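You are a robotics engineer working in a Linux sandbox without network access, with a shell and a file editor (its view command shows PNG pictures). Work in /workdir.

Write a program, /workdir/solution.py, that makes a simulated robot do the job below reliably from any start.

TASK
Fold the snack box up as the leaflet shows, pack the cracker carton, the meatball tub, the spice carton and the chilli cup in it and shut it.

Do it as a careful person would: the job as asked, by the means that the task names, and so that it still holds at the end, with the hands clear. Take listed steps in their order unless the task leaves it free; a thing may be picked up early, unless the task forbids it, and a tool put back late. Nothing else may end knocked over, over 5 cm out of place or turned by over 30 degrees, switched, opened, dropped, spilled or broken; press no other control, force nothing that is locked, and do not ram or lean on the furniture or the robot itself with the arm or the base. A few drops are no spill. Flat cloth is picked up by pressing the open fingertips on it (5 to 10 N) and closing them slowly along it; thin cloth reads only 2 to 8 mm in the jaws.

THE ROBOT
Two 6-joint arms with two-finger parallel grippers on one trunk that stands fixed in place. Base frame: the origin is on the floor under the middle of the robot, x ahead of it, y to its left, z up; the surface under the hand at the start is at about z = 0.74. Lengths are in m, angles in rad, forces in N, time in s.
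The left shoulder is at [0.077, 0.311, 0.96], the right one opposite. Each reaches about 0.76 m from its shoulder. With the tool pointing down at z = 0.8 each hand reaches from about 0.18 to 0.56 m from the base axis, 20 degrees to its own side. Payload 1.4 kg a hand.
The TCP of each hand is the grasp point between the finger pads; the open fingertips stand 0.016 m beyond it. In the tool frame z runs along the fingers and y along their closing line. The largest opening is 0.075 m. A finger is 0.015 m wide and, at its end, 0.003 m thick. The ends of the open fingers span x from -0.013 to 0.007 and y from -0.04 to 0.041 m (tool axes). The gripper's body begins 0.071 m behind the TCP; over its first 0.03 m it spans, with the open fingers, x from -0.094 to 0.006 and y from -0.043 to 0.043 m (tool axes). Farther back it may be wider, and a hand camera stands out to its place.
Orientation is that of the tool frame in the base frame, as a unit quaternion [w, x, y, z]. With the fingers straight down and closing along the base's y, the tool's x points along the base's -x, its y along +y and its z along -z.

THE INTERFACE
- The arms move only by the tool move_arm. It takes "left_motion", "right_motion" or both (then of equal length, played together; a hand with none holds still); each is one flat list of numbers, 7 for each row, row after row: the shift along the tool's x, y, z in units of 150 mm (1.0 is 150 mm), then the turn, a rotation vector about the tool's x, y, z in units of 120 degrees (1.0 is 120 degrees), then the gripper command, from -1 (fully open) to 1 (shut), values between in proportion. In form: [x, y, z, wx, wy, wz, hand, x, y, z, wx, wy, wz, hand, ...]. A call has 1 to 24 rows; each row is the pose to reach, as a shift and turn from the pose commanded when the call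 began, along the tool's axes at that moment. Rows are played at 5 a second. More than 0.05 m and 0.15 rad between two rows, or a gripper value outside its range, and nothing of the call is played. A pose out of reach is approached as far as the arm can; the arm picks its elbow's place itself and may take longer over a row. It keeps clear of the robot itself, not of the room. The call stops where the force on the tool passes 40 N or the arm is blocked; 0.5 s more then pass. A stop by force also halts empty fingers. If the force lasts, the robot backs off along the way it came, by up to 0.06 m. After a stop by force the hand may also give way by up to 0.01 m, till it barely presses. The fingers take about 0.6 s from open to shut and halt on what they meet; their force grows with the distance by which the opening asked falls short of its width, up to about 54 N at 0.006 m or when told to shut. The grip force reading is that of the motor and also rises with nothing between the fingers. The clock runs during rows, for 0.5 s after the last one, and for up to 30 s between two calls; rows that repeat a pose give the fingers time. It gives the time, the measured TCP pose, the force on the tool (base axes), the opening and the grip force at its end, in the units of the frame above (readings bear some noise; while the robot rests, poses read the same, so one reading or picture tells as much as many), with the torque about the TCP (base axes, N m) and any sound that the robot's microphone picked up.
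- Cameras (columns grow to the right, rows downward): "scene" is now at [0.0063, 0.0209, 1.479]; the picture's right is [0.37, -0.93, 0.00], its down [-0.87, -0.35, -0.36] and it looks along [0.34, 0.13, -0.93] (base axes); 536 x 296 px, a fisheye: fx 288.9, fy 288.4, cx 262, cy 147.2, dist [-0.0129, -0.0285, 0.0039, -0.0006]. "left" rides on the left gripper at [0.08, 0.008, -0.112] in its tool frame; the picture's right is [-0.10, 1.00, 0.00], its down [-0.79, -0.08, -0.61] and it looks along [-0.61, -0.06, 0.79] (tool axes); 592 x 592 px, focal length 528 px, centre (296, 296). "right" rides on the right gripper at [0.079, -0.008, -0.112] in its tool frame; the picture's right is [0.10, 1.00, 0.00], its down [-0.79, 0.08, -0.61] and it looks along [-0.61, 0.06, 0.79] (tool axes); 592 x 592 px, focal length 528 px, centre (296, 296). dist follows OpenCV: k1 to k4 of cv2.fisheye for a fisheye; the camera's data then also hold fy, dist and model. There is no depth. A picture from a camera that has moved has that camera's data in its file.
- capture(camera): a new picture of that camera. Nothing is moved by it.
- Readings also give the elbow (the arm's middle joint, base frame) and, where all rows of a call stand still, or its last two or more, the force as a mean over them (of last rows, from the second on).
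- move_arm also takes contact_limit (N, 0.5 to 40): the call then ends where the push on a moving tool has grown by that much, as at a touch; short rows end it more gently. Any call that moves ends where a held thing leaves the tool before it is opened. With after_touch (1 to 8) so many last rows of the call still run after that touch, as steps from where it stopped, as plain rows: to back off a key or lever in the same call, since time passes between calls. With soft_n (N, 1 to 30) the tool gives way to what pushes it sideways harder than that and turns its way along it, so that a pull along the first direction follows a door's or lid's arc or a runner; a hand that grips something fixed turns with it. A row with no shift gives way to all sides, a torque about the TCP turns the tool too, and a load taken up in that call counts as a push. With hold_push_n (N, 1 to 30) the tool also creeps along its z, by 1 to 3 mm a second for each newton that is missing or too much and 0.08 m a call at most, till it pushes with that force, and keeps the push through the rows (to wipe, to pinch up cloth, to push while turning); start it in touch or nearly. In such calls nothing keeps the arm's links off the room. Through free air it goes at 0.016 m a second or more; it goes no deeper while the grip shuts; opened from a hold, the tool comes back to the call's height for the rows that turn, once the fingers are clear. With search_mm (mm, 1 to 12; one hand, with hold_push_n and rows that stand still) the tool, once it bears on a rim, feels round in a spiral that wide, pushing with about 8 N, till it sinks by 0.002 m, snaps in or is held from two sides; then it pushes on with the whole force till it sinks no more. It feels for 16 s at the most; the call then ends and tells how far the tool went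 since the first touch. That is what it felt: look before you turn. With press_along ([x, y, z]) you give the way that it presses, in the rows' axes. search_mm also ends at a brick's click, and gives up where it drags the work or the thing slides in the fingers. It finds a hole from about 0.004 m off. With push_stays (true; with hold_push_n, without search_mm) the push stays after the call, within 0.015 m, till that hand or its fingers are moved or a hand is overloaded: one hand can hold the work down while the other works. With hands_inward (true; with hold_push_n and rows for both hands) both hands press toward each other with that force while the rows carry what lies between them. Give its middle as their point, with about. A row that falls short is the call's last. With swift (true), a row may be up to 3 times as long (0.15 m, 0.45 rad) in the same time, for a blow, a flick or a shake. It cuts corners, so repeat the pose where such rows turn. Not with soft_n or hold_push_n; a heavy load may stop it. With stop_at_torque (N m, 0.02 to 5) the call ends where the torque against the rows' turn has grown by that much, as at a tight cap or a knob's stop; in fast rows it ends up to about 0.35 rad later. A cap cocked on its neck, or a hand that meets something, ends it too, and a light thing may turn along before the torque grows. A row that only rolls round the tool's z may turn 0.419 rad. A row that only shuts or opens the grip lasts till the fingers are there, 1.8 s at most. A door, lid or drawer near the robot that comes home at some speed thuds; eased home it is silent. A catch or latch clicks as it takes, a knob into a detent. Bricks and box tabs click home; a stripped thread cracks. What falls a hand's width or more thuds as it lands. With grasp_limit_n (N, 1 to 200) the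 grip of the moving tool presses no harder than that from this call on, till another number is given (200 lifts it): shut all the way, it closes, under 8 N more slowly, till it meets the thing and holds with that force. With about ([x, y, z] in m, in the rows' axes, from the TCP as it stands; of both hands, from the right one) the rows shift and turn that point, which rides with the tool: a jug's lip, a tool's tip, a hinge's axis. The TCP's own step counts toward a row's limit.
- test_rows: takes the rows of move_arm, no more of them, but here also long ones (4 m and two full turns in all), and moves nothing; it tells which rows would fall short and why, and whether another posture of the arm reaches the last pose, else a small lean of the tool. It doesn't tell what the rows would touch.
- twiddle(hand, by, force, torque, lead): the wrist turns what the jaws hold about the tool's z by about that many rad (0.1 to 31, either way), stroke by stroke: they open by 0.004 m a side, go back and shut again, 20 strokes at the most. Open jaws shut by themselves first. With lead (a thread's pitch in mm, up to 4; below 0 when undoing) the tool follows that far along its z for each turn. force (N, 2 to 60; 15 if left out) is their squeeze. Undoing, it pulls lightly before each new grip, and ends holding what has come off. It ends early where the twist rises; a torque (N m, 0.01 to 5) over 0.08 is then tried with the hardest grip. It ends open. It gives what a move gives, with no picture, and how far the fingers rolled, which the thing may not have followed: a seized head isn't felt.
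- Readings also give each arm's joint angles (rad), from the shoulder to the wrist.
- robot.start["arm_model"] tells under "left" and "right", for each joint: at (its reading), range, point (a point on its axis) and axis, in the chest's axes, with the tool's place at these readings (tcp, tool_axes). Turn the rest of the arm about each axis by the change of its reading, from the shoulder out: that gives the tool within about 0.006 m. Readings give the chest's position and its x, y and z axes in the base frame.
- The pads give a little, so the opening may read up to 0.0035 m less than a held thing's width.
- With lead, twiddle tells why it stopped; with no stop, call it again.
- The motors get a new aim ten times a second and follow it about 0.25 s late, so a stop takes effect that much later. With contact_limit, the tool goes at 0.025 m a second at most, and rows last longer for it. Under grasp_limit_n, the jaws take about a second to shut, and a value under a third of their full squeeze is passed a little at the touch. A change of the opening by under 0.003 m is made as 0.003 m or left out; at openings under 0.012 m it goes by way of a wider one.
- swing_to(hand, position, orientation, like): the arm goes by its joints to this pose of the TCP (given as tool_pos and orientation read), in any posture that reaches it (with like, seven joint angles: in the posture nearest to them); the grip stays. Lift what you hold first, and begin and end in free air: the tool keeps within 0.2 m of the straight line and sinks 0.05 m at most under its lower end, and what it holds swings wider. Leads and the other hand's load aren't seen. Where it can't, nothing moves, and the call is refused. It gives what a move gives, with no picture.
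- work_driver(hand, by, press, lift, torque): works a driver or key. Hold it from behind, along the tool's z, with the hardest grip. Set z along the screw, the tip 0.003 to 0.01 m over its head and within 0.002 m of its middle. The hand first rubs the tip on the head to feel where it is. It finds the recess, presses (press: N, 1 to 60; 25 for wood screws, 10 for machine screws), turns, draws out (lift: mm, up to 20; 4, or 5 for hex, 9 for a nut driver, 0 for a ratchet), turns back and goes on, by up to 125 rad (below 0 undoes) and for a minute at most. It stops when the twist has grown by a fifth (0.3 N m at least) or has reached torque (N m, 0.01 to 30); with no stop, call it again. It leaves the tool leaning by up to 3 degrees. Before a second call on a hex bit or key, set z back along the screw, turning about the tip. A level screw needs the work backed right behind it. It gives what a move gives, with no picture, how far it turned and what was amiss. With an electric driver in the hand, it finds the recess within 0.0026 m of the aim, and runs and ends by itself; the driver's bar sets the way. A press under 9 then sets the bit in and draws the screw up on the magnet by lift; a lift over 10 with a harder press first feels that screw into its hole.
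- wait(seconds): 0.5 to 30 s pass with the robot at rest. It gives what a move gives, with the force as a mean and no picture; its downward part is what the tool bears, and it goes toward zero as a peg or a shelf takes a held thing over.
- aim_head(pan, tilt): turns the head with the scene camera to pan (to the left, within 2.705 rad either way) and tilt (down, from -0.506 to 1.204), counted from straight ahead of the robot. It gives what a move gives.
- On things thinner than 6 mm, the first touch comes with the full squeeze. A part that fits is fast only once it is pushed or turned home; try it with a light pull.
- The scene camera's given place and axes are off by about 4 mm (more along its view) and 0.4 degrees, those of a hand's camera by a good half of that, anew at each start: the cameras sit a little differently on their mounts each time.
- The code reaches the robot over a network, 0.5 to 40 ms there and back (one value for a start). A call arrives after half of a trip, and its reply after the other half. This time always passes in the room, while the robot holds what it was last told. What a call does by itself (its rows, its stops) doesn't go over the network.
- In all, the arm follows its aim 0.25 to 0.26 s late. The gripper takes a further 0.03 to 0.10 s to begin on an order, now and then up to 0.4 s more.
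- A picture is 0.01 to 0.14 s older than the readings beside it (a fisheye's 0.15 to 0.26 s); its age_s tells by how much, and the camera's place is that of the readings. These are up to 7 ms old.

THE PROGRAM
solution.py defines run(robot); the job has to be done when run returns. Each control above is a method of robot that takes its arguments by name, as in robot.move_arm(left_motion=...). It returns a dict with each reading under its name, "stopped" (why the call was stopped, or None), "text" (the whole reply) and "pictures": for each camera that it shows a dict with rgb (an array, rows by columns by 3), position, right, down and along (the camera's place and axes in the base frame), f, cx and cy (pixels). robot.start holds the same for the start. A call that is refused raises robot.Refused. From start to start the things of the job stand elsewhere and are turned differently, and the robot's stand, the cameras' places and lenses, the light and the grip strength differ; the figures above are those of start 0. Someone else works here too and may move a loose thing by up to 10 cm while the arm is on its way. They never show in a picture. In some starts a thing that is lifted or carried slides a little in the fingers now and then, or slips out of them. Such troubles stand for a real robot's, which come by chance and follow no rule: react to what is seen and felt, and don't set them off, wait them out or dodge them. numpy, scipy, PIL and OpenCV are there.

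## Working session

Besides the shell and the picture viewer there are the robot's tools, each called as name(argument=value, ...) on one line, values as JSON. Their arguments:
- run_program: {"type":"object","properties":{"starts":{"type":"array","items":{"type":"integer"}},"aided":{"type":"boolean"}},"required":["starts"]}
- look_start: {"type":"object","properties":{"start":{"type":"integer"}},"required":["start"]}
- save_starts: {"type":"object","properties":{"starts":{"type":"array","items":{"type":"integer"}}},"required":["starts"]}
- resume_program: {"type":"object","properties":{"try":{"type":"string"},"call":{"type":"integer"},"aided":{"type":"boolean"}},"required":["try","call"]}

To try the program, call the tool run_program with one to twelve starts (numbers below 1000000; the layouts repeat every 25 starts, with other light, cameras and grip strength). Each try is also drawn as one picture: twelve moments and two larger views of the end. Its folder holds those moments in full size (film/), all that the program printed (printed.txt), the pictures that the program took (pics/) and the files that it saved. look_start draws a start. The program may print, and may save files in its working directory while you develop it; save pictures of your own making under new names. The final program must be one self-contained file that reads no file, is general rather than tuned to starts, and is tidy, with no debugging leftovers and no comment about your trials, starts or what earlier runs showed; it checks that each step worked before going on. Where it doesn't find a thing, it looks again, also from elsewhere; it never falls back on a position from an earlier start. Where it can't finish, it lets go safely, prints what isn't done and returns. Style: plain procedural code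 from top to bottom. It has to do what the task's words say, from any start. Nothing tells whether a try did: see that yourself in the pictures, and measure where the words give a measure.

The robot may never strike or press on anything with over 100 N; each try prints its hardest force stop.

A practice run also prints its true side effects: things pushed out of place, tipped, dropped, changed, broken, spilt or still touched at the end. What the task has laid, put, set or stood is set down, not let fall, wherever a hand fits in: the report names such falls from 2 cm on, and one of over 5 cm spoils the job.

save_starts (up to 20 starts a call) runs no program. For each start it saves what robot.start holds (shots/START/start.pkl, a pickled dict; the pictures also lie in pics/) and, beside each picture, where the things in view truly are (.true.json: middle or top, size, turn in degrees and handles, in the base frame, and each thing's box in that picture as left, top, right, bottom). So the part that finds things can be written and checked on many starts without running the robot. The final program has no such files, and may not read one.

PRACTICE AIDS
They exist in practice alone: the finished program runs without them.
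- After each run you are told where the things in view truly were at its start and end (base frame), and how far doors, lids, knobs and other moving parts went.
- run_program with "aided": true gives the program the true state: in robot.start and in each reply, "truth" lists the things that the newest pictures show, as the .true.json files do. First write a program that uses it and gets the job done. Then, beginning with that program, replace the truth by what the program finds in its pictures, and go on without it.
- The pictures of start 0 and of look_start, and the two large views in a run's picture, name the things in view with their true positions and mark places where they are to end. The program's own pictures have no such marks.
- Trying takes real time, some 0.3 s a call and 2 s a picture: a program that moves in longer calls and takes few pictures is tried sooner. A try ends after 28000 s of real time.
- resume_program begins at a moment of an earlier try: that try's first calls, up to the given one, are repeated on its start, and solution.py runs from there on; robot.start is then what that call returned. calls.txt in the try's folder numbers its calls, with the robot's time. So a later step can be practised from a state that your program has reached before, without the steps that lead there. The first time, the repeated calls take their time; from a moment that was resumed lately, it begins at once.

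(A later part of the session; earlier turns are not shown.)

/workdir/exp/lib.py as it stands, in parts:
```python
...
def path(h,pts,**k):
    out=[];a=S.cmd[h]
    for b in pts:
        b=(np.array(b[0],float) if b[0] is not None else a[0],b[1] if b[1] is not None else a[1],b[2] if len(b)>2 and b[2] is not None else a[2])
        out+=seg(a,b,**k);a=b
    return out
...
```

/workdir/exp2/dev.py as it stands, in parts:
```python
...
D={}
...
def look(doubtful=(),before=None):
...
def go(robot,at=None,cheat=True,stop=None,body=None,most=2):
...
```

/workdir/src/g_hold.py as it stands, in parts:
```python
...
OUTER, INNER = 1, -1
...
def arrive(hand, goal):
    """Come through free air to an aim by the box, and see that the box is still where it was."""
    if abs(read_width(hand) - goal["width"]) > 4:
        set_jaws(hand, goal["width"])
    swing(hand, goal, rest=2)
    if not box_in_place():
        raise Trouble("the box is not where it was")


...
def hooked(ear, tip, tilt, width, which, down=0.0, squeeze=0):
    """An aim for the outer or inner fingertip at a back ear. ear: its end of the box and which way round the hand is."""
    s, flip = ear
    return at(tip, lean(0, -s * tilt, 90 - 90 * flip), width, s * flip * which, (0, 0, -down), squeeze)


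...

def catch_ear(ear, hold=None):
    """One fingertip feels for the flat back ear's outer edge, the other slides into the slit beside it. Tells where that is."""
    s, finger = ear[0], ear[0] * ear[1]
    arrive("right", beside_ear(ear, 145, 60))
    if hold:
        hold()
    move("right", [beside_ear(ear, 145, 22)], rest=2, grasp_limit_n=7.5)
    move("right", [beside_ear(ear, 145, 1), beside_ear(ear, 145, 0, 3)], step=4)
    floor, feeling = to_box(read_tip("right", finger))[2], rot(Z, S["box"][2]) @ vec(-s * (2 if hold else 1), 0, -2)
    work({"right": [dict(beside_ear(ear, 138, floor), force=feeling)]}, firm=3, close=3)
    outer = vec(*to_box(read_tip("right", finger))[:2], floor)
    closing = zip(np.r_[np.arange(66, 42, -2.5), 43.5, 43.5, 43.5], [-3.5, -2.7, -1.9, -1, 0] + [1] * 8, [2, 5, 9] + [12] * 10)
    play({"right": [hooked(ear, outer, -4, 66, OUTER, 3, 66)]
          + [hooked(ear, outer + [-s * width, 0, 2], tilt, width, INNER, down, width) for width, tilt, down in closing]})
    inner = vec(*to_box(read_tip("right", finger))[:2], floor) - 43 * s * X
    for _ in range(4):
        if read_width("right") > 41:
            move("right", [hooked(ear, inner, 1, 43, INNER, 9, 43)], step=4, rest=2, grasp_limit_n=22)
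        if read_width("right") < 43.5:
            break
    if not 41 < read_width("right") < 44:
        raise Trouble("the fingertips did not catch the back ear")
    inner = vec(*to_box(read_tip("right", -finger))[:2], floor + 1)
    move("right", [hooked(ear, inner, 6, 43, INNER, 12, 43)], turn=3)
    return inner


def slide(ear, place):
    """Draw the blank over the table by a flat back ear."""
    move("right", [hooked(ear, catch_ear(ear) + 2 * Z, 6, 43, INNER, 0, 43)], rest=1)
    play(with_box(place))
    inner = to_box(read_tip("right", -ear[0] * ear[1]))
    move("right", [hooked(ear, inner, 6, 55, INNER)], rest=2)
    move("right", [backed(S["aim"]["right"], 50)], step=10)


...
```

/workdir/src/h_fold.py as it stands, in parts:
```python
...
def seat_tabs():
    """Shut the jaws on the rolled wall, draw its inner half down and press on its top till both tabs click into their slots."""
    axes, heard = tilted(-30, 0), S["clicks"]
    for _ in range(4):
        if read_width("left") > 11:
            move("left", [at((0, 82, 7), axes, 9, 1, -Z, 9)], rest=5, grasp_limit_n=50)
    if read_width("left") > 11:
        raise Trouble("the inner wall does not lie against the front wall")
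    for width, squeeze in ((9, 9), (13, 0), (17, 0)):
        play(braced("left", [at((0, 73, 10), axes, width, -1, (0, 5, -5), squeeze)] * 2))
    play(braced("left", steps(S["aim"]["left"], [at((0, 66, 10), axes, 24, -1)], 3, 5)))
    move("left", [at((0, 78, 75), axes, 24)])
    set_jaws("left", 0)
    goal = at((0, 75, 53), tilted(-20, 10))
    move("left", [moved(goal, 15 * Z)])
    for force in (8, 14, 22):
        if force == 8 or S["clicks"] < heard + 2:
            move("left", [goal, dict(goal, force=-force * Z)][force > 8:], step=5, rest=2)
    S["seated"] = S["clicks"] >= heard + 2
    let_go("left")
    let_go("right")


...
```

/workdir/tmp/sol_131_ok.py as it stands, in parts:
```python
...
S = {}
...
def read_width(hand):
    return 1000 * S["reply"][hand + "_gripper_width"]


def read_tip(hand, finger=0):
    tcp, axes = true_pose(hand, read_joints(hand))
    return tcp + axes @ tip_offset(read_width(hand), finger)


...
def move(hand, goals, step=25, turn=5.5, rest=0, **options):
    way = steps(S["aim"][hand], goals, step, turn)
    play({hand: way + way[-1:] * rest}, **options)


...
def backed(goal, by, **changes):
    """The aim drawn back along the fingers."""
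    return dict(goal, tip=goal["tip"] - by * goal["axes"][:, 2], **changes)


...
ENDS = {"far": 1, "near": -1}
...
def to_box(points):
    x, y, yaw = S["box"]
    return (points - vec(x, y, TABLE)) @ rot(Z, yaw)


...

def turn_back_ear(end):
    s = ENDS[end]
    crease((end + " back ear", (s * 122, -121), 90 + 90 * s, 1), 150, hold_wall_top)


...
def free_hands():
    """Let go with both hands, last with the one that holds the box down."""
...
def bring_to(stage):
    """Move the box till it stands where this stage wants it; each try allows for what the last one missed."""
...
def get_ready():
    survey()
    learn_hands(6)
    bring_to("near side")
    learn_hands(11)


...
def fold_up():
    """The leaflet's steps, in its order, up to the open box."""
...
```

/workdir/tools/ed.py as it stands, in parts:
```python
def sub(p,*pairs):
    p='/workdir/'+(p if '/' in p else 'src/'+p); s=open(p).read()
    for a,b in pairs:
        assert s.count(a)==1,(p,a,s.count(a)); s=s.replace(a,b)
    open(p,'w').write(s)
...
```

View /workdir/tmp/a.png

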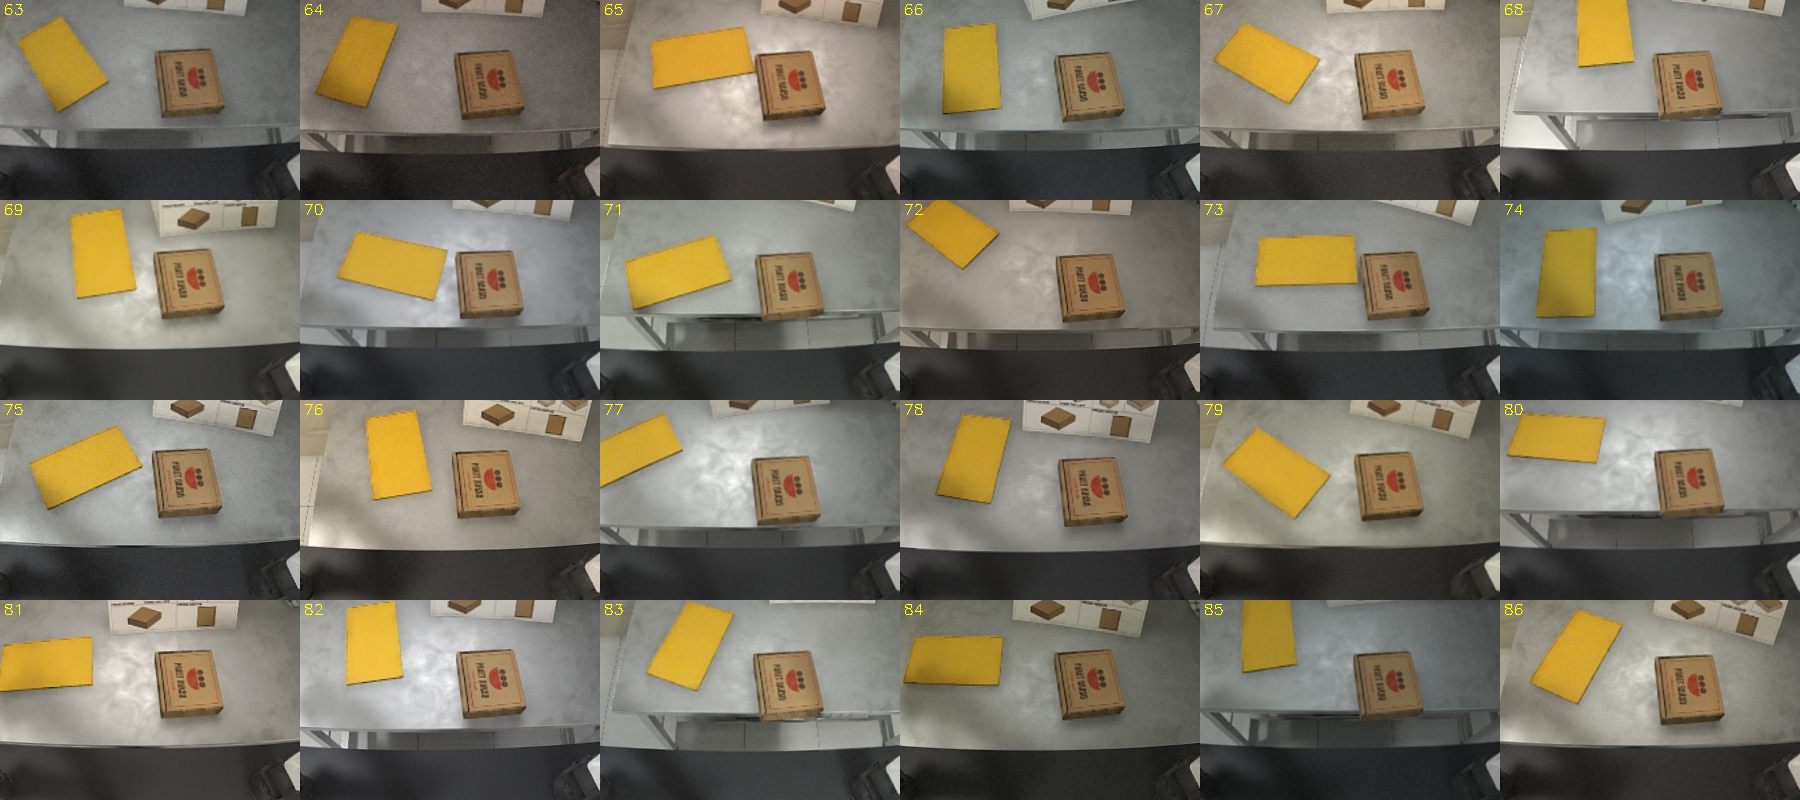

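```bash
cd /workdir && cat tmp/stub.py tools/ed.py tools/build.sh && python3 - <<'E'
import sys; sys.path.insert(0,'tools')
from ed import *
sub('src/h_fold.py',('''    for force in (8, 14, 22):
        if force == 8 or S["clicks"] < heard + 2:
            move("left", [goal, dict(goal, force=-force * Z)][force > 8:], step=5, rest=2)
''','''    for force in (8, 14, 18, 22, 22):
        move("left", [goal, dict(goal, force=-force * Z)][force > 8:], step=5, rest=4)
'''))
E
grep -n -A6 "for force in (8" src/h_fold.py
```

```text
import sys; sys.path.insert(0,'/workdir/exp2')
import dev
def run(robot): dev.go(robot,most=9,cheat=False)
def sub(p,*pairs):
    p='/workdir/'+(p if '/' in p else 'src/'+p); s=open(p).read()
    for a,b in pairs:
        assert s.count(a)==1,(p,a,s.count(a)); s=s.replace(a,b)
    open(p,'w').write(s)
def between(p,a,b,new):
    p='/workdir/'+(p if '/' in p else 'src/'+p); s=open(p).read(); i=s.index(a); j=s.index(b,i) if b else len(s)
    open(p,'w').write(s[:i]+new+s[j:])
#!/bin/bash
cat /workdir/src/*.py > /workdir/${1:-solution.py}; python3 -m pyflakes /workdir/${1:-solution.py} 2>/dev/null; python3 -m py_compile /workdir/${1:-solution.py}; wc -l /workdir/${1:-solution.py}
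194:    for force in (8, 14, 18, 22, 22):
195-        move("left", [goal, dict(goal, force=-force * Z)][force > 8:], step=5, rest=4)
196-    S["seated"] = S["clicks"] >= heard + 2
197-    let_go("left")
198-    let_go("right")
199-
200-
```

```bash
cd /workdir && cat > exp2/ear.py <<'E'
import sys,inspect; sys.path.insert(0,'/workdir/exp2')
import dev
from dev import *
src=open('/workdir/src/g_hold.py').read(); src=src[src.index('def catch_ear'):src.index('def slide')]
old='move("right", [hooked(ear, inner, 1, 43, INNER, 9, 43)], step=4, rest=2, grasp_limit_n=22)'
assert old in src
V={'A':old,'B':old.replace('INNER, 9,','INNER, 6,'),'C':old.replace('=22','=14 + 8 * (_ > 0)')}
for k,v in V.items(): exec(src.replace(old,v).replace('def catch_ear','def catch_'+k),dev.__dict__)
def body():
    dev.get_ready()
    for i in range(36):
        k='ABC'[i%3]; end=('near','far')[(i//3)%2]; ear=ENDS[end],1; n=D['n']
        if i%3==0: dev.bring_to(end+' side')
        try:
            dev.move("right", [hooked(ear, getattr(dev,'catch_'+k)(ear) + 2 * Z, 6, 43, INNER, 0, 43)], rest=1)
            w=read_width('right'); inner = to_box(read_tip("right", -ear[0] * ear[1]))
            dev.move("right", [hooked(ear, inner, 6, 55, INNER)], rest=2)
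            dev.move("right", [backed(S["aim"]["right"], 50)], step=10)
            print('CATCH',k,end,'ok %.1f'%w,D['n']-n)
        except Trouble as e:
            print('CATCH',k,end,'stop' if 'force on' in str(e) else 'moved' if 'not where' in str(e) else 'miss',str(e)[:70]); dev.free_hands()
        dev.look()
    dev.fold_up()
def run(robot): dev.go(robot,most=9,cheat=False,stop='turn_back_ear',body=body)
E
cat > solution.py <<'E'
import sys; sys.path.insert(0,'/workdir/exp2')
from ear import run
E
python3 -c "import solution"
```

```text
(no output)
```

run_program(starts=[1100,1102,1104,1106,1108,1110,1112,1114,1116,1118,1120,1122], aided=true)

```text
start 1100: the program ran to its end; ended at 2809 s after 1494 calls; force stops 3, the hardest at 40 N; side effects: none; picture: runs/133_start1100/film.png
truly, at the start (base frame, m): snack box middle [0.38, -0.217, 0.742], turned 157.0 degrees; cracker carton middle [0.412, 0.238, 0.761], turned 27.0 degrees; snack box inside top [0.379, -0.219, 0.743], turned 157.0 degrees; meatball tub middle [0.452, 0.028, 0.763], turned 27.0 degrees; spice carton middle [0.392, 0.144, 0.761], turned 27.0 degrees; chilli cup middle [0.489, 0.12, 0.761], turned 27.0 degrees; snack box right side middle [0.273, -0.172, 0.741], turned to 0.0 degrees (shut 90.0, open 0.0); snack box front wall middle [0.421, -0.119, 0.742], turned to 0.0 degrees (shut 90.0, open 0.0); snack box back wall middle [0.339, -0.315, 0.742], turned to -0.0 degrees (shut 90.0, open 0.0); goods board middle [0.437, 0.133, 0.746], turned 27.0 degrees; snack box left side middle [0.487, -0.263, 0.742], turned to -0.0 degrees (shut 90.0, open 0.0); snack box wall top middle [0.432, -0.094, 0.742], turned to -0.0 degrees (shut 90.0, open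 0.0); snack box right back ear middle [0.232, -0.27, 0.741], turned to 0.0 degrees (shut 90.0, open 0.0); snack box right front ear middle [0.315, -0.073, 0.741], turned to -0.0 degrees (shut 90.0, open 0.0); snack box inner wall middle [0.443, -0.068, 0.741], turned to -0.0 degrees (shut 90.0, open 0.0); snack box left back ear middle [0.446, -0.36, 0.742], turned to 0.0 degrees (shut 90.0, open 0.0)
truly, at the end (base frame, m): snack box middle [0.367, -0.203, 0.742], turned 180.0 degrees; cracker carton middle [0.411, 0.238, 0.761], turned 27.0 degrees; snack box inside top [0.367, -0.204, 0.743], turned 180.0 degrees; meatball tub middle [0.451, 0.028, 0.762], turned 27.0 degrees; spice carton middle [0.392, 0.144, 0.76], turned 27.0 degrees; chilli cup middle [0.488, 0.12, 0.761], turned 27.0 degrees; snack box right lid wing middle [0.26, -0.413, 0.742], turned to 0.2 degrees (shut 90.0, open 0.0); snack box lid flap middle [0.366, -0.507, 0.742], turned to 0.4 degrees (shut 90.0, open 0.0); snack box lid middle [0.366, -0.41, 0.741], turned to 0.0 degrees (shut 90.0, open 0.0); snack box right back ear middle [0.273, -0.308, 0.766], turned to -3.0 degrees (shut 90.0, open 0.0); snack box left lid wing middle [0.472, -0.414, 0.742], turned to 0.3 degrees (shut 90.0, open 0.0); snack box back wall middle [0.367, -0.309, 0.742], turned to -0.1 degrees (shut 90.0, open 0.0)
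truly, parts that move: snack box right side turns from 90 (shut) to 0 (open) degrees: 0 at the start, 0 to 143.9 on the way, 88.7 at the end; snack box front wall turns from 90 (shut) to 0 (open) degrees: 0 at the start, -2.1 to 91 on the way, 89.5 at the end; snack box back wall turns from 90 (shut) to 0 (open) degrees: -0 at the start, -2.2 to 1 on the way, -0.1 at the end; snack box left side turns from 90 (shut) to 0 (open) degrees: -0 at the start, -0.9 to 143.1 on the way, 88.7 at the end; snack box wall top turns from 90 (shut) to 0 (open) degrees: -0 at the start, -0.4 to 97 on the way, 80.5 at the end; snack box right back ear turns from 90 (shut) to 0 (open) degrees: 0 at the start, -14.6 to 3.5 on the way, -3 at the end; snack box right front ear turns from 90 (shut) to 0 (open) degrees: -0 at the start, -14.5 to 114.4 on the way, 89.6 at the end; snack box inner wall turns from 90 (shut) to 0 (open) degrees: -0 at the start, -0.2 to 110.2 on the way, 98.6 at the end

start 1102: the program ran to its end; ended at 2837 s after 1497 calls; force stops 0; side effects: none; picture: runs/133_start1102/film.png
truly, at the start (base frame, m): snack box middle [0.458, -0.087, 0.741], turned -168.0 degrees; cracker carton middle [0.523, 0.216, 0.761], turned -153.0 degrees; meatball tub middle [0.483, 0.426, 0.762], turned -153.0 degrees; spice carton middle [0.542, 0.31, 0.76], turned -153.0 degrees; chilli cup middle [0.445, 0.334, 0.761], turned -153.0 degrees; snack box right front ear middle [0.322, -0.006, 0.741], turned to -0.0 degrees (shut 90.0, open 0.0); snack box right side middle [0.344, -0.111, 0.741], turned to 0.0 degrees (shut 90.0, open 0.0); snack box wall top middle [0.43, 0.044, 0.741], turned to -0.0 degrees (shut 90.0, open 0.0); snack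 box front wall middle [0.436, 0.017, 0.741], turned to -0.0 degrees (shut 90.0, open 0.0); snack box inner wall middle [0.424, 0.071, 0.741], turned to 0.0 degrees (shut 90.0, open 0.0); goods board middle [0.497, 0.321, 0.746], turned -153.0 degrees; snack box right back ear middle [0.367, -0.214, 0.741], turned to 0.0 degrees (shut 90.0, open 0.0); snack box left front ear middle [0.549, 0.043, 0.741], turned to -0.0 degrees (shut 90.0, open 0.0); snack box back wall middle [0.48, -0.191, 0.741], turned to -0.0 degrees (shut 90.0, open 0.0); snack box left side middle [0.572, -0.062, 0.741], turned to 0.0 degrees (shut 90.0, open 0.0); snack box right lid wing middle [0.399, -0.315, 0.741], turned to 0.0 degrees (shut 90.0, open 0.0)
truly, at the end (base frame, m): snack box middle [0.366, -0.204, 0.742], turned 179.0 degrees; cracker carton middle [0.523, 0.216, 0.761], turned -153.0 degrees; snack box inside top [0.366, -0.206, 0.743], turned 179.0 degrees; meatball tub middle [0.483, 0.426, 0.762], turned -153.0 degrees; spice carton middle [0.542, 0.31, 0.76], turned -153.0 degrees; chilli cup middle [0.445, 0.334, 0.761], turned -153.0 degrees; snack box lid flap middle [0.362, -0.508, 0.742], turned to 0.6 degrees (shut 90.0, open 0.0); snack box right lid wing middle [0.257, -0.413, 0.742], turned to 0.2 degrees (shut 90.0, open 0.0); snack box lid middle [0.363, -0.412, 0.741], turned to 0.0 degrees (shut 90.0, open 0.0); snack box right back ear middle [0.272, -0.309, 0.766], turned to -1.0 degrees (shut 90.0, open 0.0); goods board middle [0.497, 0.321, 0.746], turned -153.0 degrees; snack box left lid wing middle [0.469, -0.416, 0.742], turned to 0.3 degrees (shut 90.0, open 0.0); snack box back wall middle [0.365, -0.311, 0.741], turned to -0.0 degrees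 (shut 90.0, open 0.0)
truly, parts that move: snack box right front ear turns from 90 (shut) to 0 (open) degrees: -0 at the start, -12.6 to 115.6 on the way, 89.6 at the end; snack box right side turns from 90 (shut) to 0 (open) degrees: 0 at the start, -0.1 to 142.9 on the way, 88.9 at the end; snack box wall top turns from 90 (shut) to 0 (open) degrees: -0 at the start, -0.1 to 97.3 on the way, 83.6 at the end; snack box front wall turns from 90 (shut) to 0 (open) degrees: -0 at the start, -0.3 to 90.6 on the way, 89.4 at the end; snack box inner wall turns from 90 (shut) to 0 (open) degrees: 0 at the start, 0 to 108.7 on the way, 95.5 at the end; snack box right back ear turns from 90 (shut) to 0 (open) degrees: 0 at the start, -12.8 to 2.9 on the way, -1 at the end; snack box left front ear turns from 90 (shut) to 0 (open) degrees: -0 at the start, -12.6 to 115.9 on the way, 89.6 at the end; snack box back wall turns from 90 (shut) to 0 (open) degrees: -0 at the start, -2 to 1.1 on the way, -0 at the end

start 1104: the program ran to its end; ended at 2790 s after 1466 calls; force stops 1, the hardest at 40 N; side effects: none; picture: runs/133_start1104/film.png
truly, at the start (base frame, m): snack box middle [0.392, -0.187, 0.741], turned -180.0 degrees; cracker carton middle [0.344, 0.103, 0.761], turned 144.0 degrees; snack box inside top [0.392, -0.189, 0.743], turned -180.0 degrees; meatball tub middle [0.513, 0.233, 0.762], turned 144.0 degrees; spice carton middle [0.437, 0.128, 0.76], turned 144.0 degrees; chilli cup middle [0.414, 0.225, 0.761], turned 144.0 degrees; snack box right side middle [0.275, -0.187, 0.741], turned to 0.0 degrees (shut 90.0, open 0.0); snack box right front ear middle [0.275, -0.08, 0.741], turned to -0.0 degrees (shut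 90.0, open 0.0); snack box front wall middle [0.391, -0.081, 0.741], turned to -0.0 degrees (shut 90.0, open 0.0); snack box wall top middle [0.391, -0.053, 0.741], turned to -0.0 degrees (shut 90.0, open 0.0); snack box inner wall middle [0.391, -0.025, 0.741], turned to -0.0 degrees (shut 90.0, open 0.0); snack box right back ear middle [0.276, -0.293, 0.741], turned to 0.0 degrees (shut 90.0, open 0.0); snack box back wall middle [0.392, -0.293, 0.741], turned to -0.0 degrees (shut 90.0, open 0.0); snack box left side middle [0.508, -0.186, 0.741], turned to 0.0 degrees (shut 90.0, open 0.0); snack box left front ear middle [0.507, -0.079, 0.741], turned to -0.0 degrees (shut 90.0, open 0.0); snack box left back ear middle [0.508, -0.292, 0.741], turned to 0.0 degrees (shut 90.0, open 0.0)
truly, at the end (base frame, m): snack box middle [0.37, -0.203, 0.742], turned 180.0 degrees; cracker carton middle [0.344, 0.103, 0.761], turned 144.0 degrees; snack box inside top [0.37, -0.204, 0.743], turned 180.0 degrees; meatball tub middle [0.513, 0.233, 0.762], turned 144.0 degrees; spice carton middle [0.437, 0.128, 0.76], turned 144.0 degrees; chilli cup middle [0.414, 0.225, 0.761], turned 144.0 degrees; snack box lid flap middle [0.369, -0.506, 0.742], turned to 0.5 degrees (shut 90.0, open 0.0); snack box right lid wing middle [0.264, -0.413, 0.742], turned to 0.2 degrees (shut 90.0, open 0.0); snack box lid middle [0.37, -0.41, 0.741], turned to 0.1 degrees (shut 90.0, open 0.0); snack box right back ear middle [0.277, -0.308, 0.766], turned to -1.0 degrees (shut 90.0, open 0.0); snack box left lid wing middle [0.476, -0.413, 0.742], turned to 0.3 degrees (shut 90.0, open 0.0); snack box back wall middle [0.37, -0.309, 0.742], turned to -0.1 degrees (shut 90.0, open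 0.0); goods board middle [0.426, 0.173, 0.746], turned 144.0 degrees
truly, parts that move: snack box right side turns from 90 (shut) to 0 (open) degrees: 0 at the start, 0 to 141.9 on the way, 88.8 at the end; snack box right front ear turns from 90 (shut) to 0 (open) degrees: -0 at the start, -10.8 to 115.5 on the way, 89.6 at the end; snack box front wall turns from 90 (shut) to 0 (open) degrees: -0 at the start, -1.1 to 91.5 on the way, 89.5 at the end; snack box wall top turns from 90 (shut) to 0 (open) degrees: -0 at the start, -0.1 to 96.8 on the way, 81.6 at the end; snack box inner wall turns from 90 (shut) to 0 (open) degrees: -0 at the start, -0 to 108.1 on the way, 97.5 at the end; snack box right back ear turns from 90 (shut) to 0 (open) degrees: 0 at the start, -10.9 to 2.9 on the way, -1 at the end; snack box back wall turns from 90 (shut) to 0 (open) degrees: -0 at the start, -1.8 to 1.6 on the way, -0.1 at the end; snack box left side turns from 90 (shut) to 0 (open) degrees: 0 at the start, -0.2 to 142.1 on the way, 88.8 at the end

start 1106: the program ran to its end; ended at 2716 s after 1432 calls; force stops 0; side effects: none; picture: runs/133_start1106/film.png
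truly, at the start (base frame, m): snack box middle [0.338, -0.076, 0.741], turned -160.0 degrees; cracker carton middle [0.463, 0.372, 0.761], turned 5.0 degrees; snack box inside top [0.338, -0.077, 0.743], turned -160.0 degrees; meatball tub middle [0.42, 0.163, 0.762], turned 5.0 degrees; spice carton middle [0.409, 0.292, 0.76], turned 5.0 degrees; chilli cup middle [0.489, 0.233, 0.761], turned 5.0 degrees; snack box right side middle [0.229, -0.116, 0.741], turned to 0.0 degrees (shut 90.0, open 0.0); goods board middle [0.447, 0.265, 0.746], turned 5.0 degrees; snack box front wall middle [0.301, 0.024, 0.741], turned to -0.0 degrees (shut 90.0, open 0.0); snack box right front ear middle [0.191, -0.015, 0.741], turned to -0.0 degrees (shut 90.0, open 0.0); snack box wall top middle [0.291, 0.05, 0.741], turned to -0.0 degrees (shut 90.0, open 0.0); snack box inner wall middle [0.281, 0.076, 0.741], turned to 0.0 degrees (shut 90.0, open 0.0); snack box back wall middle [0.375, -0.175, 0.741], turned to -0.0 degrees (shut 90.0, open 0.0); snack box right back ear middle [0.266, -0.215, 0.741], turned to 0.0 degrees (shut 90.0, open 0.0); snack box left side middle [0.446, -0.035, 0.741], turned to 0.0 degrees (shut 90.0, open 0.0); snack box left front ear middle [0.409, 0.066, 0.741], turned to -0.0 degrees (shut 90.0, open 0.0)
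truly, at the end (base frame, m): snack box middle [0.372, -0.209, 0.742], turned -180.0 degrees; cracker carton middle [0.463, 0.372, 0.761], turned 5.0 degrees; snack box inside top [0.372, -0.21, 0.743], turned -180.0 degrees; meatball tub middle [0.42, 0.163, 0.762], turned 5.0 degrees; spice carton middle [0.409, 0.292, 0.76], turned 5.0 degrees; chilli cup middle [0.489, 0.233, 0.761], turned 5.0 degrees; snack box right lid wing middle [0.266, -0.419, 0.742], turned to 0.3 degrees (shut 90.0, open 0.0); snack box lid flap middle [0.372, -0.512, 0.742], turned to 0.2 degrees (shut 90.0, open 0.0); snack box lid middle [0.372, -0.416, 0.741], turned to 0.0 degrees (shut 90.0, open 0.0); snack box right back ear middle [0.279, -0.314, 0.766], turned to -2.0 degrees (shut 90.0, open 0.0); goods board middle [0.447, 0.265, 0.746], turned 5.0 degrees; snack box left lid wing middle [0.478, -0.419, 0.742], turned to 0.2 degrees (shut 90.0, open 0.0); snack box back wall middle [0.372, -0.315, 0.742], turned to -0.0 degrees (shut 90.0, open 0.0)
truly, parts that move: snack box right side turns from 90 (shut) to 0 (open) degrees: 0 at the start, 0 to 143.3 on the way, 88.8 at the end; snack box front wall turns from 90 (shut) to 0 (open) degrees: -0 at the start, -1.8 to 91 on the way, 89.5 at the end; snack box right front ear turns from 90 (shut) to 0 (open) degrees: -0 at the start, -13.2 to 114.9 on the way, 89.6 at the end; snack box wall top turns from 90 (shut) to 0 (open) degrees: -0 at the start, -0.3 to 97.2 on the way, 81.2 at the end; snack box inner wall turns from 90 (shut) to 0 (open) degrees: 0 at the start, -0.1 to 104.9 on the way, 97.9 at the end; snack box back wall turns from 90 (shut) to 0 (open) degrees: -0 at the start, -2.6 to 1.2 on the way, -0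 at the end; snack box right back ear turns from 90 (shut) to 0 (open) degrees: 0 at the start, -13.3 to 1.6 on the way, -2 at the end; snack box left side turns from 90 (shut) to 0 (open) degrees: 0 at the start, -0.2 to 143.3 on the way, 88.8 at the end

start 1108: the program ran to its end; ended at 3012 s after 1569 calls; force stops 5, the hardest at 40 N; side effects: none; picture: runs/133_start1108/film.png
truly, at the start (base frame, m): snack box middle [0.458, -0.253, 0.741], turned -170.0 degrees; cracker carton middle [0.439, 0.183, 0.761], turned 70.0 degrees; snack box inside top [0.458, -0.255, 0.743], turned -170.0 degrees; meatball tub middle [0.611, 0.056, 0.762], turned 70.0 degrees; spice carton middle [0.488, 0.1, 0.76], turned 70.0 degrees; chilli cup middle [0.575, 0.149, 0.761], turned 70.0 degrees; snack box right front ear middle [0.324, -0.168, 0.741], turned to -0.0 degrees (shut 90.0, open 0.0); snack box wall top middle [0.434, -0.121, 0.741], turned to -0.0 degrees (shut 90.0, open 0.0); snack box inner wall middle [0.429, -0.094, 0.741], turned to -0.0 degrees (shut 90.0, open 0.0); snack box front wall middle [0.439, -0.148, 0.741], turned to -0.0 degrees (shut 90.0, open 0.0); snack box right side middle [0.343, -0.274, 0.741], turned to 0.0 degrees (shut 90.0, open 0.0); snack box left front ear middle [0.553, -0.127, 0.741], turned to -0.0 degrees (shut 90.0, open 0.0); snack box right back ear middle [0.363, -0.378, 0.741], turned to 0.0 degrees (shut 90.0, open 0.0); snack box back wall middle [0.477, -0.358, 0.741], turned to -0.0 degrees (shut 90.0, open 0.0); snack box left side middle [0.572, -0.232, 0.741], turned to 0.0 degrees (shut 90.0, open 0.0); goods board middle [0.529, 0.123, 0.746], turned 70.0 degrees
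truly, at the end (base frame, m): snack box middle [0.374, -0.209, 0.742], turned -180.0 degrees; cracker carton middle [0.439, 0.183, 0.761], turned 70.0 degrees; snack box inside top [0.374, -0.211, 0.743], turned -180.0 degrees; meatball tub middle [0.611, 0.056, 0.762], turned 70.0 degrees; spice carton middle [0.488, 0.1, 0.76], turned 70.0 degrees; chilli cup middle [0.575, 0.149, 0.761], turned 70.0 degrees; snack box lid flap middle [0.375, -0.513, 0.742], turned to 0.6 degrees (shut 90.0, open 0.0); snack box right lid wing middle [0.269, -0.42, 0.742], turned to 0.2 degrees (shut 90.0, open 0.0); snack box lid middle [0.375, -0.417, 0.741], turned to 0.0 degrees (shut 90.0, open 0.0); snack box right back ear middle [0.282, -0.315, 0.766], turned to -1.1 degrees (shut 90.0, open 0.0); snack box left lid wing middle [0.481, -0.42, 0.742], turned to 0.1 degrees (shut 90.0, open 0.0); snack box back wall middle [0.375, -0.316, 0.742], turned to -0.1 degrees (shut 90.0, open 0.0); snack box left back ear middle [0.467, -0.315, 0.766], turned to -0.4 degrees (shut 90.0, open 0.0)
truly, parts that move: snack box right front ear turns from 90 (shut) to 0 (open) degrees: -0 at the start, -1.6 to 115.7 on the way, 89.6 at the end; snack box wall top turns from 90 (shut) to 0 (open) degrees: -0 at the start, -0.2 to 96.8 on the way, 80.7 at the end; snack box inner wall turns from 90 (shut) to 0 (open) degrees: -0 at the start, -0 to 106.8 on the way, 98.4 at the end; snack box front wall turns from 90 (shut) to 0 (open) degrees: -0 at the start, -1.7 to 91.3 on the way, 89.5 at the end; snack box right side turns from 90 (shut) to 0 (open) degrees: 0 at the start, -0.6 to 133.4 on the way, 88.7 at the end; snack box left front ear turns from 90 (shut) to 0 (open) degrees: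 -0 at the start, -11.9 to 115.9 on the way, 89.6 at the end; snack box right back ear turns from 90 (shut) to 0 (open) degrees: 0 at the start, -1.7 to 4 on the way, -1.1 at the end; snack box back wall turns from 90 (shut) to 0 (open) degrees: -0 at the start, -1.7 to 2 on the way, -0.1 at the end

start 1110: the program ran to its end; ended at 2887 s after 1551 calls; force stops 4, the hardest at 40 N; side effects: none; picture: runs/133_start1110/film.png
truly, at the start (base frame, m): snack box middle [0.435, -0.17, 0.741], turned 175.0 degrees; cracker carton middle [0.682, 0.206, 0.761], turned -81.0 degrees; snack box inside top [0.434, -0.172, 0.743], turned 175.0 degrees; meatball tub middle [0.47, 0.232, 0.762], turned -81.0 degrees; spice carton middle [0.598, 0.253, 0.76], turned -81.0 degrees; chilli cup middle [0.547, 0.168, 0.761], turned -81.0 degrees; snack box right front ear middle [0.329, -0.053, 0.741], turned to -0.0 degrees (shut 90.0, open 0.0); snack box right side middle [0.319, -0.159, 0.741], turned to 0.0 degrees (shut 90.0, open 0.0); snack box front wall middle [0.444, -0.064, 0.741], turned to -0.0 degrees (shut 90.0, open 0.0); snack box wall top middle [0.447, -0.037, 0.741], turned to -0.0 degrees (shut 90.0, open 0.0); snack box inner wall middle [0.449, -0.009, 0.741], turned to 0.0 degrees (shut 90.0, open 0.0); snack box right back ear middle [0.309, -0.265, 0.741], turned to 0.0 degrees (shut 90.0, open 0.0); snack box back wall middle [0.425, -0.276, 0.741], turned to -0.0 degrees (shut 90.0, open 0.0); snack box left front ear middle [0.56, -0.074, 0.741], turned to -0.0 degrees (shut 90.0, open 0.0); snack box left side middle [0.55, -0.181, 0.741], turned to 0.0 degrees (shut 90.0, open 0.0); snack box right lid wing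 middle [0.31, -0.37, 0.741], turned to 0.0 degrees (shut 90.0, open 0.0)
truly, at the end (base frame, m): snack box middle [0.378, -0.195, 0.742], turned -179.0 degrees; cracker carton middle [0.682, 0.206, 0.761], turned -81.0 degrees; snack box inside top [0.378, -0.197, 0.743], turned -179.0 degrees; meatball tub middle [0.47, 0.232, 0.762], turned -81.0 degrees; spice carton middle [0.598, 0.253, 0.76], turned -81.0 degrees; chilli cup middle [0.547, 0.168, 0.761], turned -81.0 degrees; snack box lid flap middle [0.381, -0.499, 0.742], turned to 0.6 degrees (shut 90.0, open 0.0); snack box right lid wing middle [0.274, -0.406, 0.742], turned to 0.3 degrees (shut 90.0, open 0.0); snack box lid middle [0.38, -0.402, 0.741], turned to 0.0 degrees (shut 90.0, open 0.0); snack box right back ear middle [0.287, -0.302, 0.766], turned to -0.8 degrees (shut 90.0, open 0.0); snack box left lid wing middle [0.486, -0.404, 0.742], turned to 0.2 degrees (shut 90.0, open 0.0); snack box back wall middle [0.379, -0.301, 0.742], turned to -0.0 degrees (shut 90.0, open 0.0)
truly, parts that move: snack box right front ear turns from 90 (shut) to 0 (open) degrees: -0 at the start, -5.5 to 115.3 on the way, 89.6 at the end; snack box right side turns from 90 (shut) to 0 (open) degrees: 0 at the start, -0.3 to 138.9 on the way, 88.8 at the end; snack box front wall turns from 90 (shut) to 0 (open) degrees: -0 at the start, -1.7 to 90.6 on the way, 89.5 at the end; snack box wall top turns from 90 (shut) to 0 (open) degrees: -0 at the start, -0.2 to 97.1 on the way, 80.7 at the end; snack box inner wall turns from 90 (shut) to 0 (open) degrees: 0 at the start, 0 to 109 on the way, 98.4 at the end; snack box right back ear turns from 90 (shut) to 0 (open) degrees: 0 at the start, -5.5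 to 3 on the way, -0.8 at the end; snack box back wall turns from 90 (shut) to 0 (open) degrees: -0 at the start, -1.7 to 2.1 on the way, -0 at the end; snack box left front ear turns from 90 (shut) to 0 (open) degrees: -0 at the start, -12.6 to 115.6 on the way, 89.6 at the end

start 1112: the program ran to its end; ended at 793 s after 391 calls; force stops 0; side effects: none; picture: runs/133_start1112/film.png
truly, at the start (base frame, m): snack box middle [0.384, -0.107, 0.741], turned 177.0 degrees; cracker carton middle [0.383, 0.253, 0.761], turned 102.0 degrees; snack box inside top [0.384, -0.109, 0.743], turned 177.0 degrees; meatball tub middle [0.596, 0.238, 0.762], turned 102.0 degrees; spice carton middle [0.469, 0.211, 0.76], turned 102.0 degrees; chilli cup middle [0.517, 0.298, 0.761], turned 102.0 degrees; snack box right side middle [0.268, -0.101, 0.741], turned to 0.0 degrees (shut 90.0, open 0.0); snack box right front ear middle [0.274, 0.006, 0.741], turned to -0.0 degrees (shut 90.0, open 0.0); snack box front wall middle [0.39, -0.001, 0.741], turned to -0.0 degrees (shut 90.0, open 0.0); snack box wall top middle [0.392, 0.027, 0.741], turned to -0.0 degrees (shut 90.0, open 0.0); snack box right back ear middle [0.263, -0.207, 0.741], turned to 0.0 degrees (shut 90.0, open 0.0); snack box inner wall middle [0.393, 0.054, 0.741], turned to 0.0 degrees (shut 90.0, open 0.0); snack box back wall middle [0.379, -0.214, 0.741], turned to -0.0 degrees (shut 90.0, open 0.0); snack box left side middle [0.5, -0.114, 0.741], turned to 0.0 degrees (shut 90.0, open 0.0); snack box left front ear middle [0.506, -0.006, 0.741], turned to -0.0 degrees (shut 90.0, open 0.0); snack box right lid wing middle [0.267, -0.312, 0.741], turned to 0.0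 degrees (shut 90.0, open 0.0)
truly, at the end (base frame, m): snack box middle [0.344, -0.23, 0.742], turned 177.0 degrees; cracker carton middle [0.383, 0.253, 0.761], turned 102.0 degrees; snack box inside top [0.344, -0.232, 0.743], turned 177.0 degrees; meatball tub middle [0.596, 0.238, 0.762], turned 102.0 degrees; spice carton middle [0.469, 0.211, 0.76], turned 102.0 degrees; chilli cup middle [0.517, 0.298, 0.761], turned 102.0 degrees; snack box lid flap middle [0.33, -0.533, 0.742], turned to 0.0 degrees (shut 90.0, open 0.0); snack box right lid wing middle [0.228, -0.435, 0.742], turned to 0.1 degrees (shut 90.0, open 0.0); snack box lid middle [0.334, -0.437, 0.741], turned to 0.0 degrees (shut 90.0, open 0.0); snack box right back ear middle [0.223, -0.33, 0.742], turned to 0.2 degrees (shut 90.0, open 0.0); snack box left lid wing middle [0.44, -0.445, 0.742], turned to 0.1 degrees (shut 90.0, open 0.0); snack box back wall middle [0.339, -0.336, 0.742], turned to -0.0 degrees (shut 90.0, open 0.0); goods board middle [0.491, 0.251, 0.746], turned 102.0 degrees; snack box left back ear middle [0.455, -0.341, 0.742], turned to 0.3 degrees (shut 90.0, open 0.0); snack box right side middle [0.228, -0.224, 0.742], turned to 0.7 degrees (shut 90.0, open 0.0)
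truly, parts that move: snack box right side turns from 90 (shut) to 0 (open) degrees: 0 at the start, 0 to 5.8 on the way, 0.7 at the end; snack box right front ear turns from 90 (shut) to 0 (open) degrees: -0 at the start, -0 to 0.1 on the way, 0.1 at the end; snack box front wall turns from 90 (shut) to 0 (open) degrees: -0 at the start, -0.1 to -0 on the way, -0.1 at the end; snack box wall top turns from 90 (shut) to 0 (open) degrees: -0 at the start, -0 to -0 on the way, 0 at the end; snack box right back ear turns from 90 (shut) to 0 (open) degrees: 0 at the start, -1 to 2.6 on the way, 0.2 at the end; snack box inner wall turns from 90 (shut) to 0 (open) degrees: 0 at the start, 0 to 0 on the way, 0 at the end; snack box back wall turns from 90 (shut) to 0 (open) degrees: -0 at the start, -0.1 to -0 on the way, -0 at the end; snack box left side turns from 90 (shut) to 0 (open) degrees: 0 at the start, 0 to 5.7 on the way, 0.9 at the end

start 1114: the program ran to its end; ended at 2962 s after 1571 calls; force stops 1, the hardest at 40 N; side effects: none; picture: runs/133_start1114/film.png
truly, at the start (base frame, m): snack box middle [0.461, -0.065, 0.742], turned -166.0 degrees; cracker carton middle [0.387, 0.267, 0.761], turned 76.0 degrees; snack box inside top [0.461, -0.066, 0.743], turned -166.0 degrees; meatball tub middle [0.57, 0.158, 0.763], turned 76.0 degrees; spice carton middle [0.444, 0.191, 0.761], turned 76.0 degrees; chilli cup middle [0.526, 0.247, 0.761], turned 76.0 degrees; snack box right front ear middle [0.322, 0.012, 0.742], turned to -0.0 degrees (shut 90.0, open 0.0); snack box right side middle [0.348, -0.092, 0.742], turned to -0.0 degrees (shut 90.0, open 0.0); goods board middle [0.482, 0.217, 0.746], turned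 76.0 degrees; snack box right back ear middle [0.373, -0.195, 0.742], turned to 0.0 degrees (shut 90.0, open 0.0); snack box front wall middle [0.435, 0.039, 0.742], turned to -0.0 degrees (shut 90.0, open 0.0); snack box wall top middle [0.429, 0.066, 0.742], turned to -0.0 degrees (shut 90.0, open 0.0); snack box inner wall middle [0.422, 0.092, 0.742], turned to -0.0 degrees (shut 90.0, open 0.0); snack box back wall middle [0.486, -0.168, 0.742], turned to 0.0 degrees (shut 90.0, open 0.0); snack box right lid wing middle [0.408, -0.294, 0.742], turned to -0.0 degrees (shut 90.0, open 0.0); snack box left front ear middle [0.548, 0.067, 0.742], turned to 0.0 degrees (shut 90.0, open 0.0)
truly, at the end (base frame, m): snack box middle [0.37, -0.198, 0.742], turned -180.0 degrees; cracker carton middle [0.386, 0.267, 0.761], turned 76.0 degrees; snack box inside top [0.37, -0.199, 0.743], turned -180.0 degrees; meatball tub middle [0.57, 0.159, 0.762], turned 76.0 degrees; spice carton middle [0.444, 0.191, 0.76], turned 76.0 degrees; chilli cup middle [0.526, 0.247, 0.761], turned 76.0 degrees; snack box right lid wing middle [0.266, -0.409, 0.742], turned to 0.3 degrees (shut 90.0, open 0.0); snack box lid flap middle [0.372, -0.501, 0.742], turned to 0.4 degrees (shut 90.0, open 0.0); snack box lid middle [0.372, -0.405, 0.741], turned to 0.0 degrees (shut 90.0, open 0.0); snack box right back ear middle [0.278, -0.304, 0.766], turned to -2.1 degrees (shut 90.0, open 0.0); snack box back wall middle [0.371, -0.304, 0.742], turned to -0.0 degrees (shut 90.0, open 0.0); snack box left lid wing middle [0.478, -0.407, 0.742], turned to 0.4 degrees (shut 90.0, open 0.0)
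truly, parts that move: snack box right front ear turns from 90 (shut) to 0 (open) degrees: -0 at the start, -13.6 to 115.1 on the way, 89.6 at the end; snack box right side turns from 90 (shut) to 0 (open) degrees: -0 at the start, -0.1 to 143.3 on the way, 88.8 at the end; snack box right back ear turns from 90 (shut) to 0 (open) degrees: 0 at the start, -13.8 to 2.5 on the way, -2.1 at the end; snack box front wall turns from 90 (shut) to 0 (open) degrees: -0 at the start, -1.4 to 90.9 on the way, 89.5 at the end; snack box wall top turns from 90 (shut) to 0 (open) degrees: -0 at the start, -0.1 to 97.2 on the way, 82.8 at the end; snack box inner wall turns from 90 (shut) to 0 (open) degrees: -0 at the start, -0 to 109.4 on the way, 96.3 at the end; snack box back wall turns from 90 (shut) to 0 (open) degrees: 0 at the start, -2.2 to 0.9 on the way, -0 at the end; snack box right lid wing turns from 90 (shut) to 0 (open) degrees: -0 at the start, -0 to 0.3 on the way, 0.3 at the end

start 1116: the program ran to its end; ended at 2806 s after 1509 calls; force stops 0; side effects: none; picture: runs/133_start1116/film.png
truly, at the start (base frame, m): snack box middle [0.37, -0.137, 0.741], turned 173.0 degrees; cracker carton middle [0.556, 0.17, 0.761], turned -83.0 degrees; snack box inside top [0.369, -0.139, 0.743], turned 173.0 degrees; meatball tub middle [0.346, 0.206, 0.762], turned -83.0 degrees; spice carton middle [0.475, 0.221, 0.76], turned -83.0 degrees; chilli cup middle [0.419, 0.139, 0.761], turned -83.0 degrees; snack box right side middle [0.254, -0.124, 0.741], turned to -0.0 degrees (shut 90.0, open 0.0); snack box front wall middle [0.382, -0.032, 0.741], turned to -0.0 degrees (shut 90.0, open 0.0); snack box right front ear middle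 [0.267, -0.017, 0.741], turned to -0.0 degrees (shut 90.0, open 0.0); snack box wall top middle [0.385, -0.004, 0.741], turned to -0.0 degrees (shut 90.0, open 0.0); snack box inner wall middle [0.388, 0.023, 0.741], turned to -0.0 degrees (shut 90.0, open 0.0); snack box back wall middle [0.357, -0.243, 0.741], turned to -0.0 degrees (shut 90.0, open 0.0); snack box right back ear middle [0.242, -0.229, 0.741], turned to 0.0 degrees (shut 90.0, open 0.0); snack box left side middle [0.485, -0.151, 0.741], turned to 0.0 degrees (shut 90.0, open 0.0); snack box left front ear middle [0.497, -0.044, 0.741], turned to -0.0 degrees (shut 90.0, open 0.0); snack box left back ear middle [0.473, -0.256, 0.741], turned to 0.0 degrees (shut 90.0, open 0.0)
truly, at the end (base frame, m): snack box middle [0.375, -0.197, 0.742], turned -180.0 degrees; cracker carton middle [0.556, 0.17, 0.761], turned -83.0 degrees; snack box inside top [0.375, -0.199, 0.743], turned -180.0 degrees; meatball tub middle [0.346, 0.206, 0.762], turned -83.0 degrees; spice carton middle [0.475, 0.221, 0.76], turned -83.0 degrees; chilli cup middle [0.419, 0.139, 0.761], turned -83.0 degrees; snack box lid flap middle [0.375, -0.501, 0.742], turned to 0.5 degrees (shut 90.0, open 0.0); snack box right lid wing middle [0.269, -0.407, 0.742], turned to 0.1 degrees (shut 90.0, open 0.0); snack box lid middle [0.375, -0.404, 0.742], turned to -0.0 degrees (shut 90.0, open 0.0); snack box right back ear middle [0.282, -0.303, 0.766], turned to -1.8 degrees (shut 90.0, open 0.0); snack box left lid wing middle [0.481, -0.407, 0.742], turned to 0.1 degrees (shut 90.0, open 0.0); snack box back wall middle [0.375, -0.303, 0.742], turned to 0.0 degrees (shut 90.0, open 0.0)
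truly, parts that move: snack box right side turns from 90 (shut) to 0 (open) degrees: -0 at the start, -0.1 to 143.4 on the way, 88.8 at the end; snack box front wall turns from 90 (shut) to 0 (open) degrees: -0 at the start, -1.4 to 90.5 on the way, 89.5 at the end; snack box right front ear turns from 90 (shut) to 0 (open) degrees: -0 at the start, -13.8 to 115.3 on the way, 89.6 at the end; snack box wall top turns from 90 (shut) to 0 (open) degrees: -0 at the start, -0.1 to 97 on the way, 81 at the end; snack box inner wall turns from 90 (shut) to 0 (open) degrees: -0 at the start, -0 to 110.1 on the way, 98 at the end; snack box back wall turns from 90 (shut) to 0 (open) degrees: -0 at the start, -2.3 to 1 on the way, 0 at the end; snack box right back ear turns from 90 (shut) to 0 (open) degrees: 0 at the start, -14 to 3.5 on the way, -1.8 at the end; snack box left side turns from 90 (shut) to 0 (open) degrees: 0 at the start, -0.1 to 142.1 on the way, 89.2 at the end

start 1118: the program ran to its end; ended at 2882 s after 1528 calls; force stops 2, the hardest at 40 N; side effects: none; picture: runs/133_start1118/film.png
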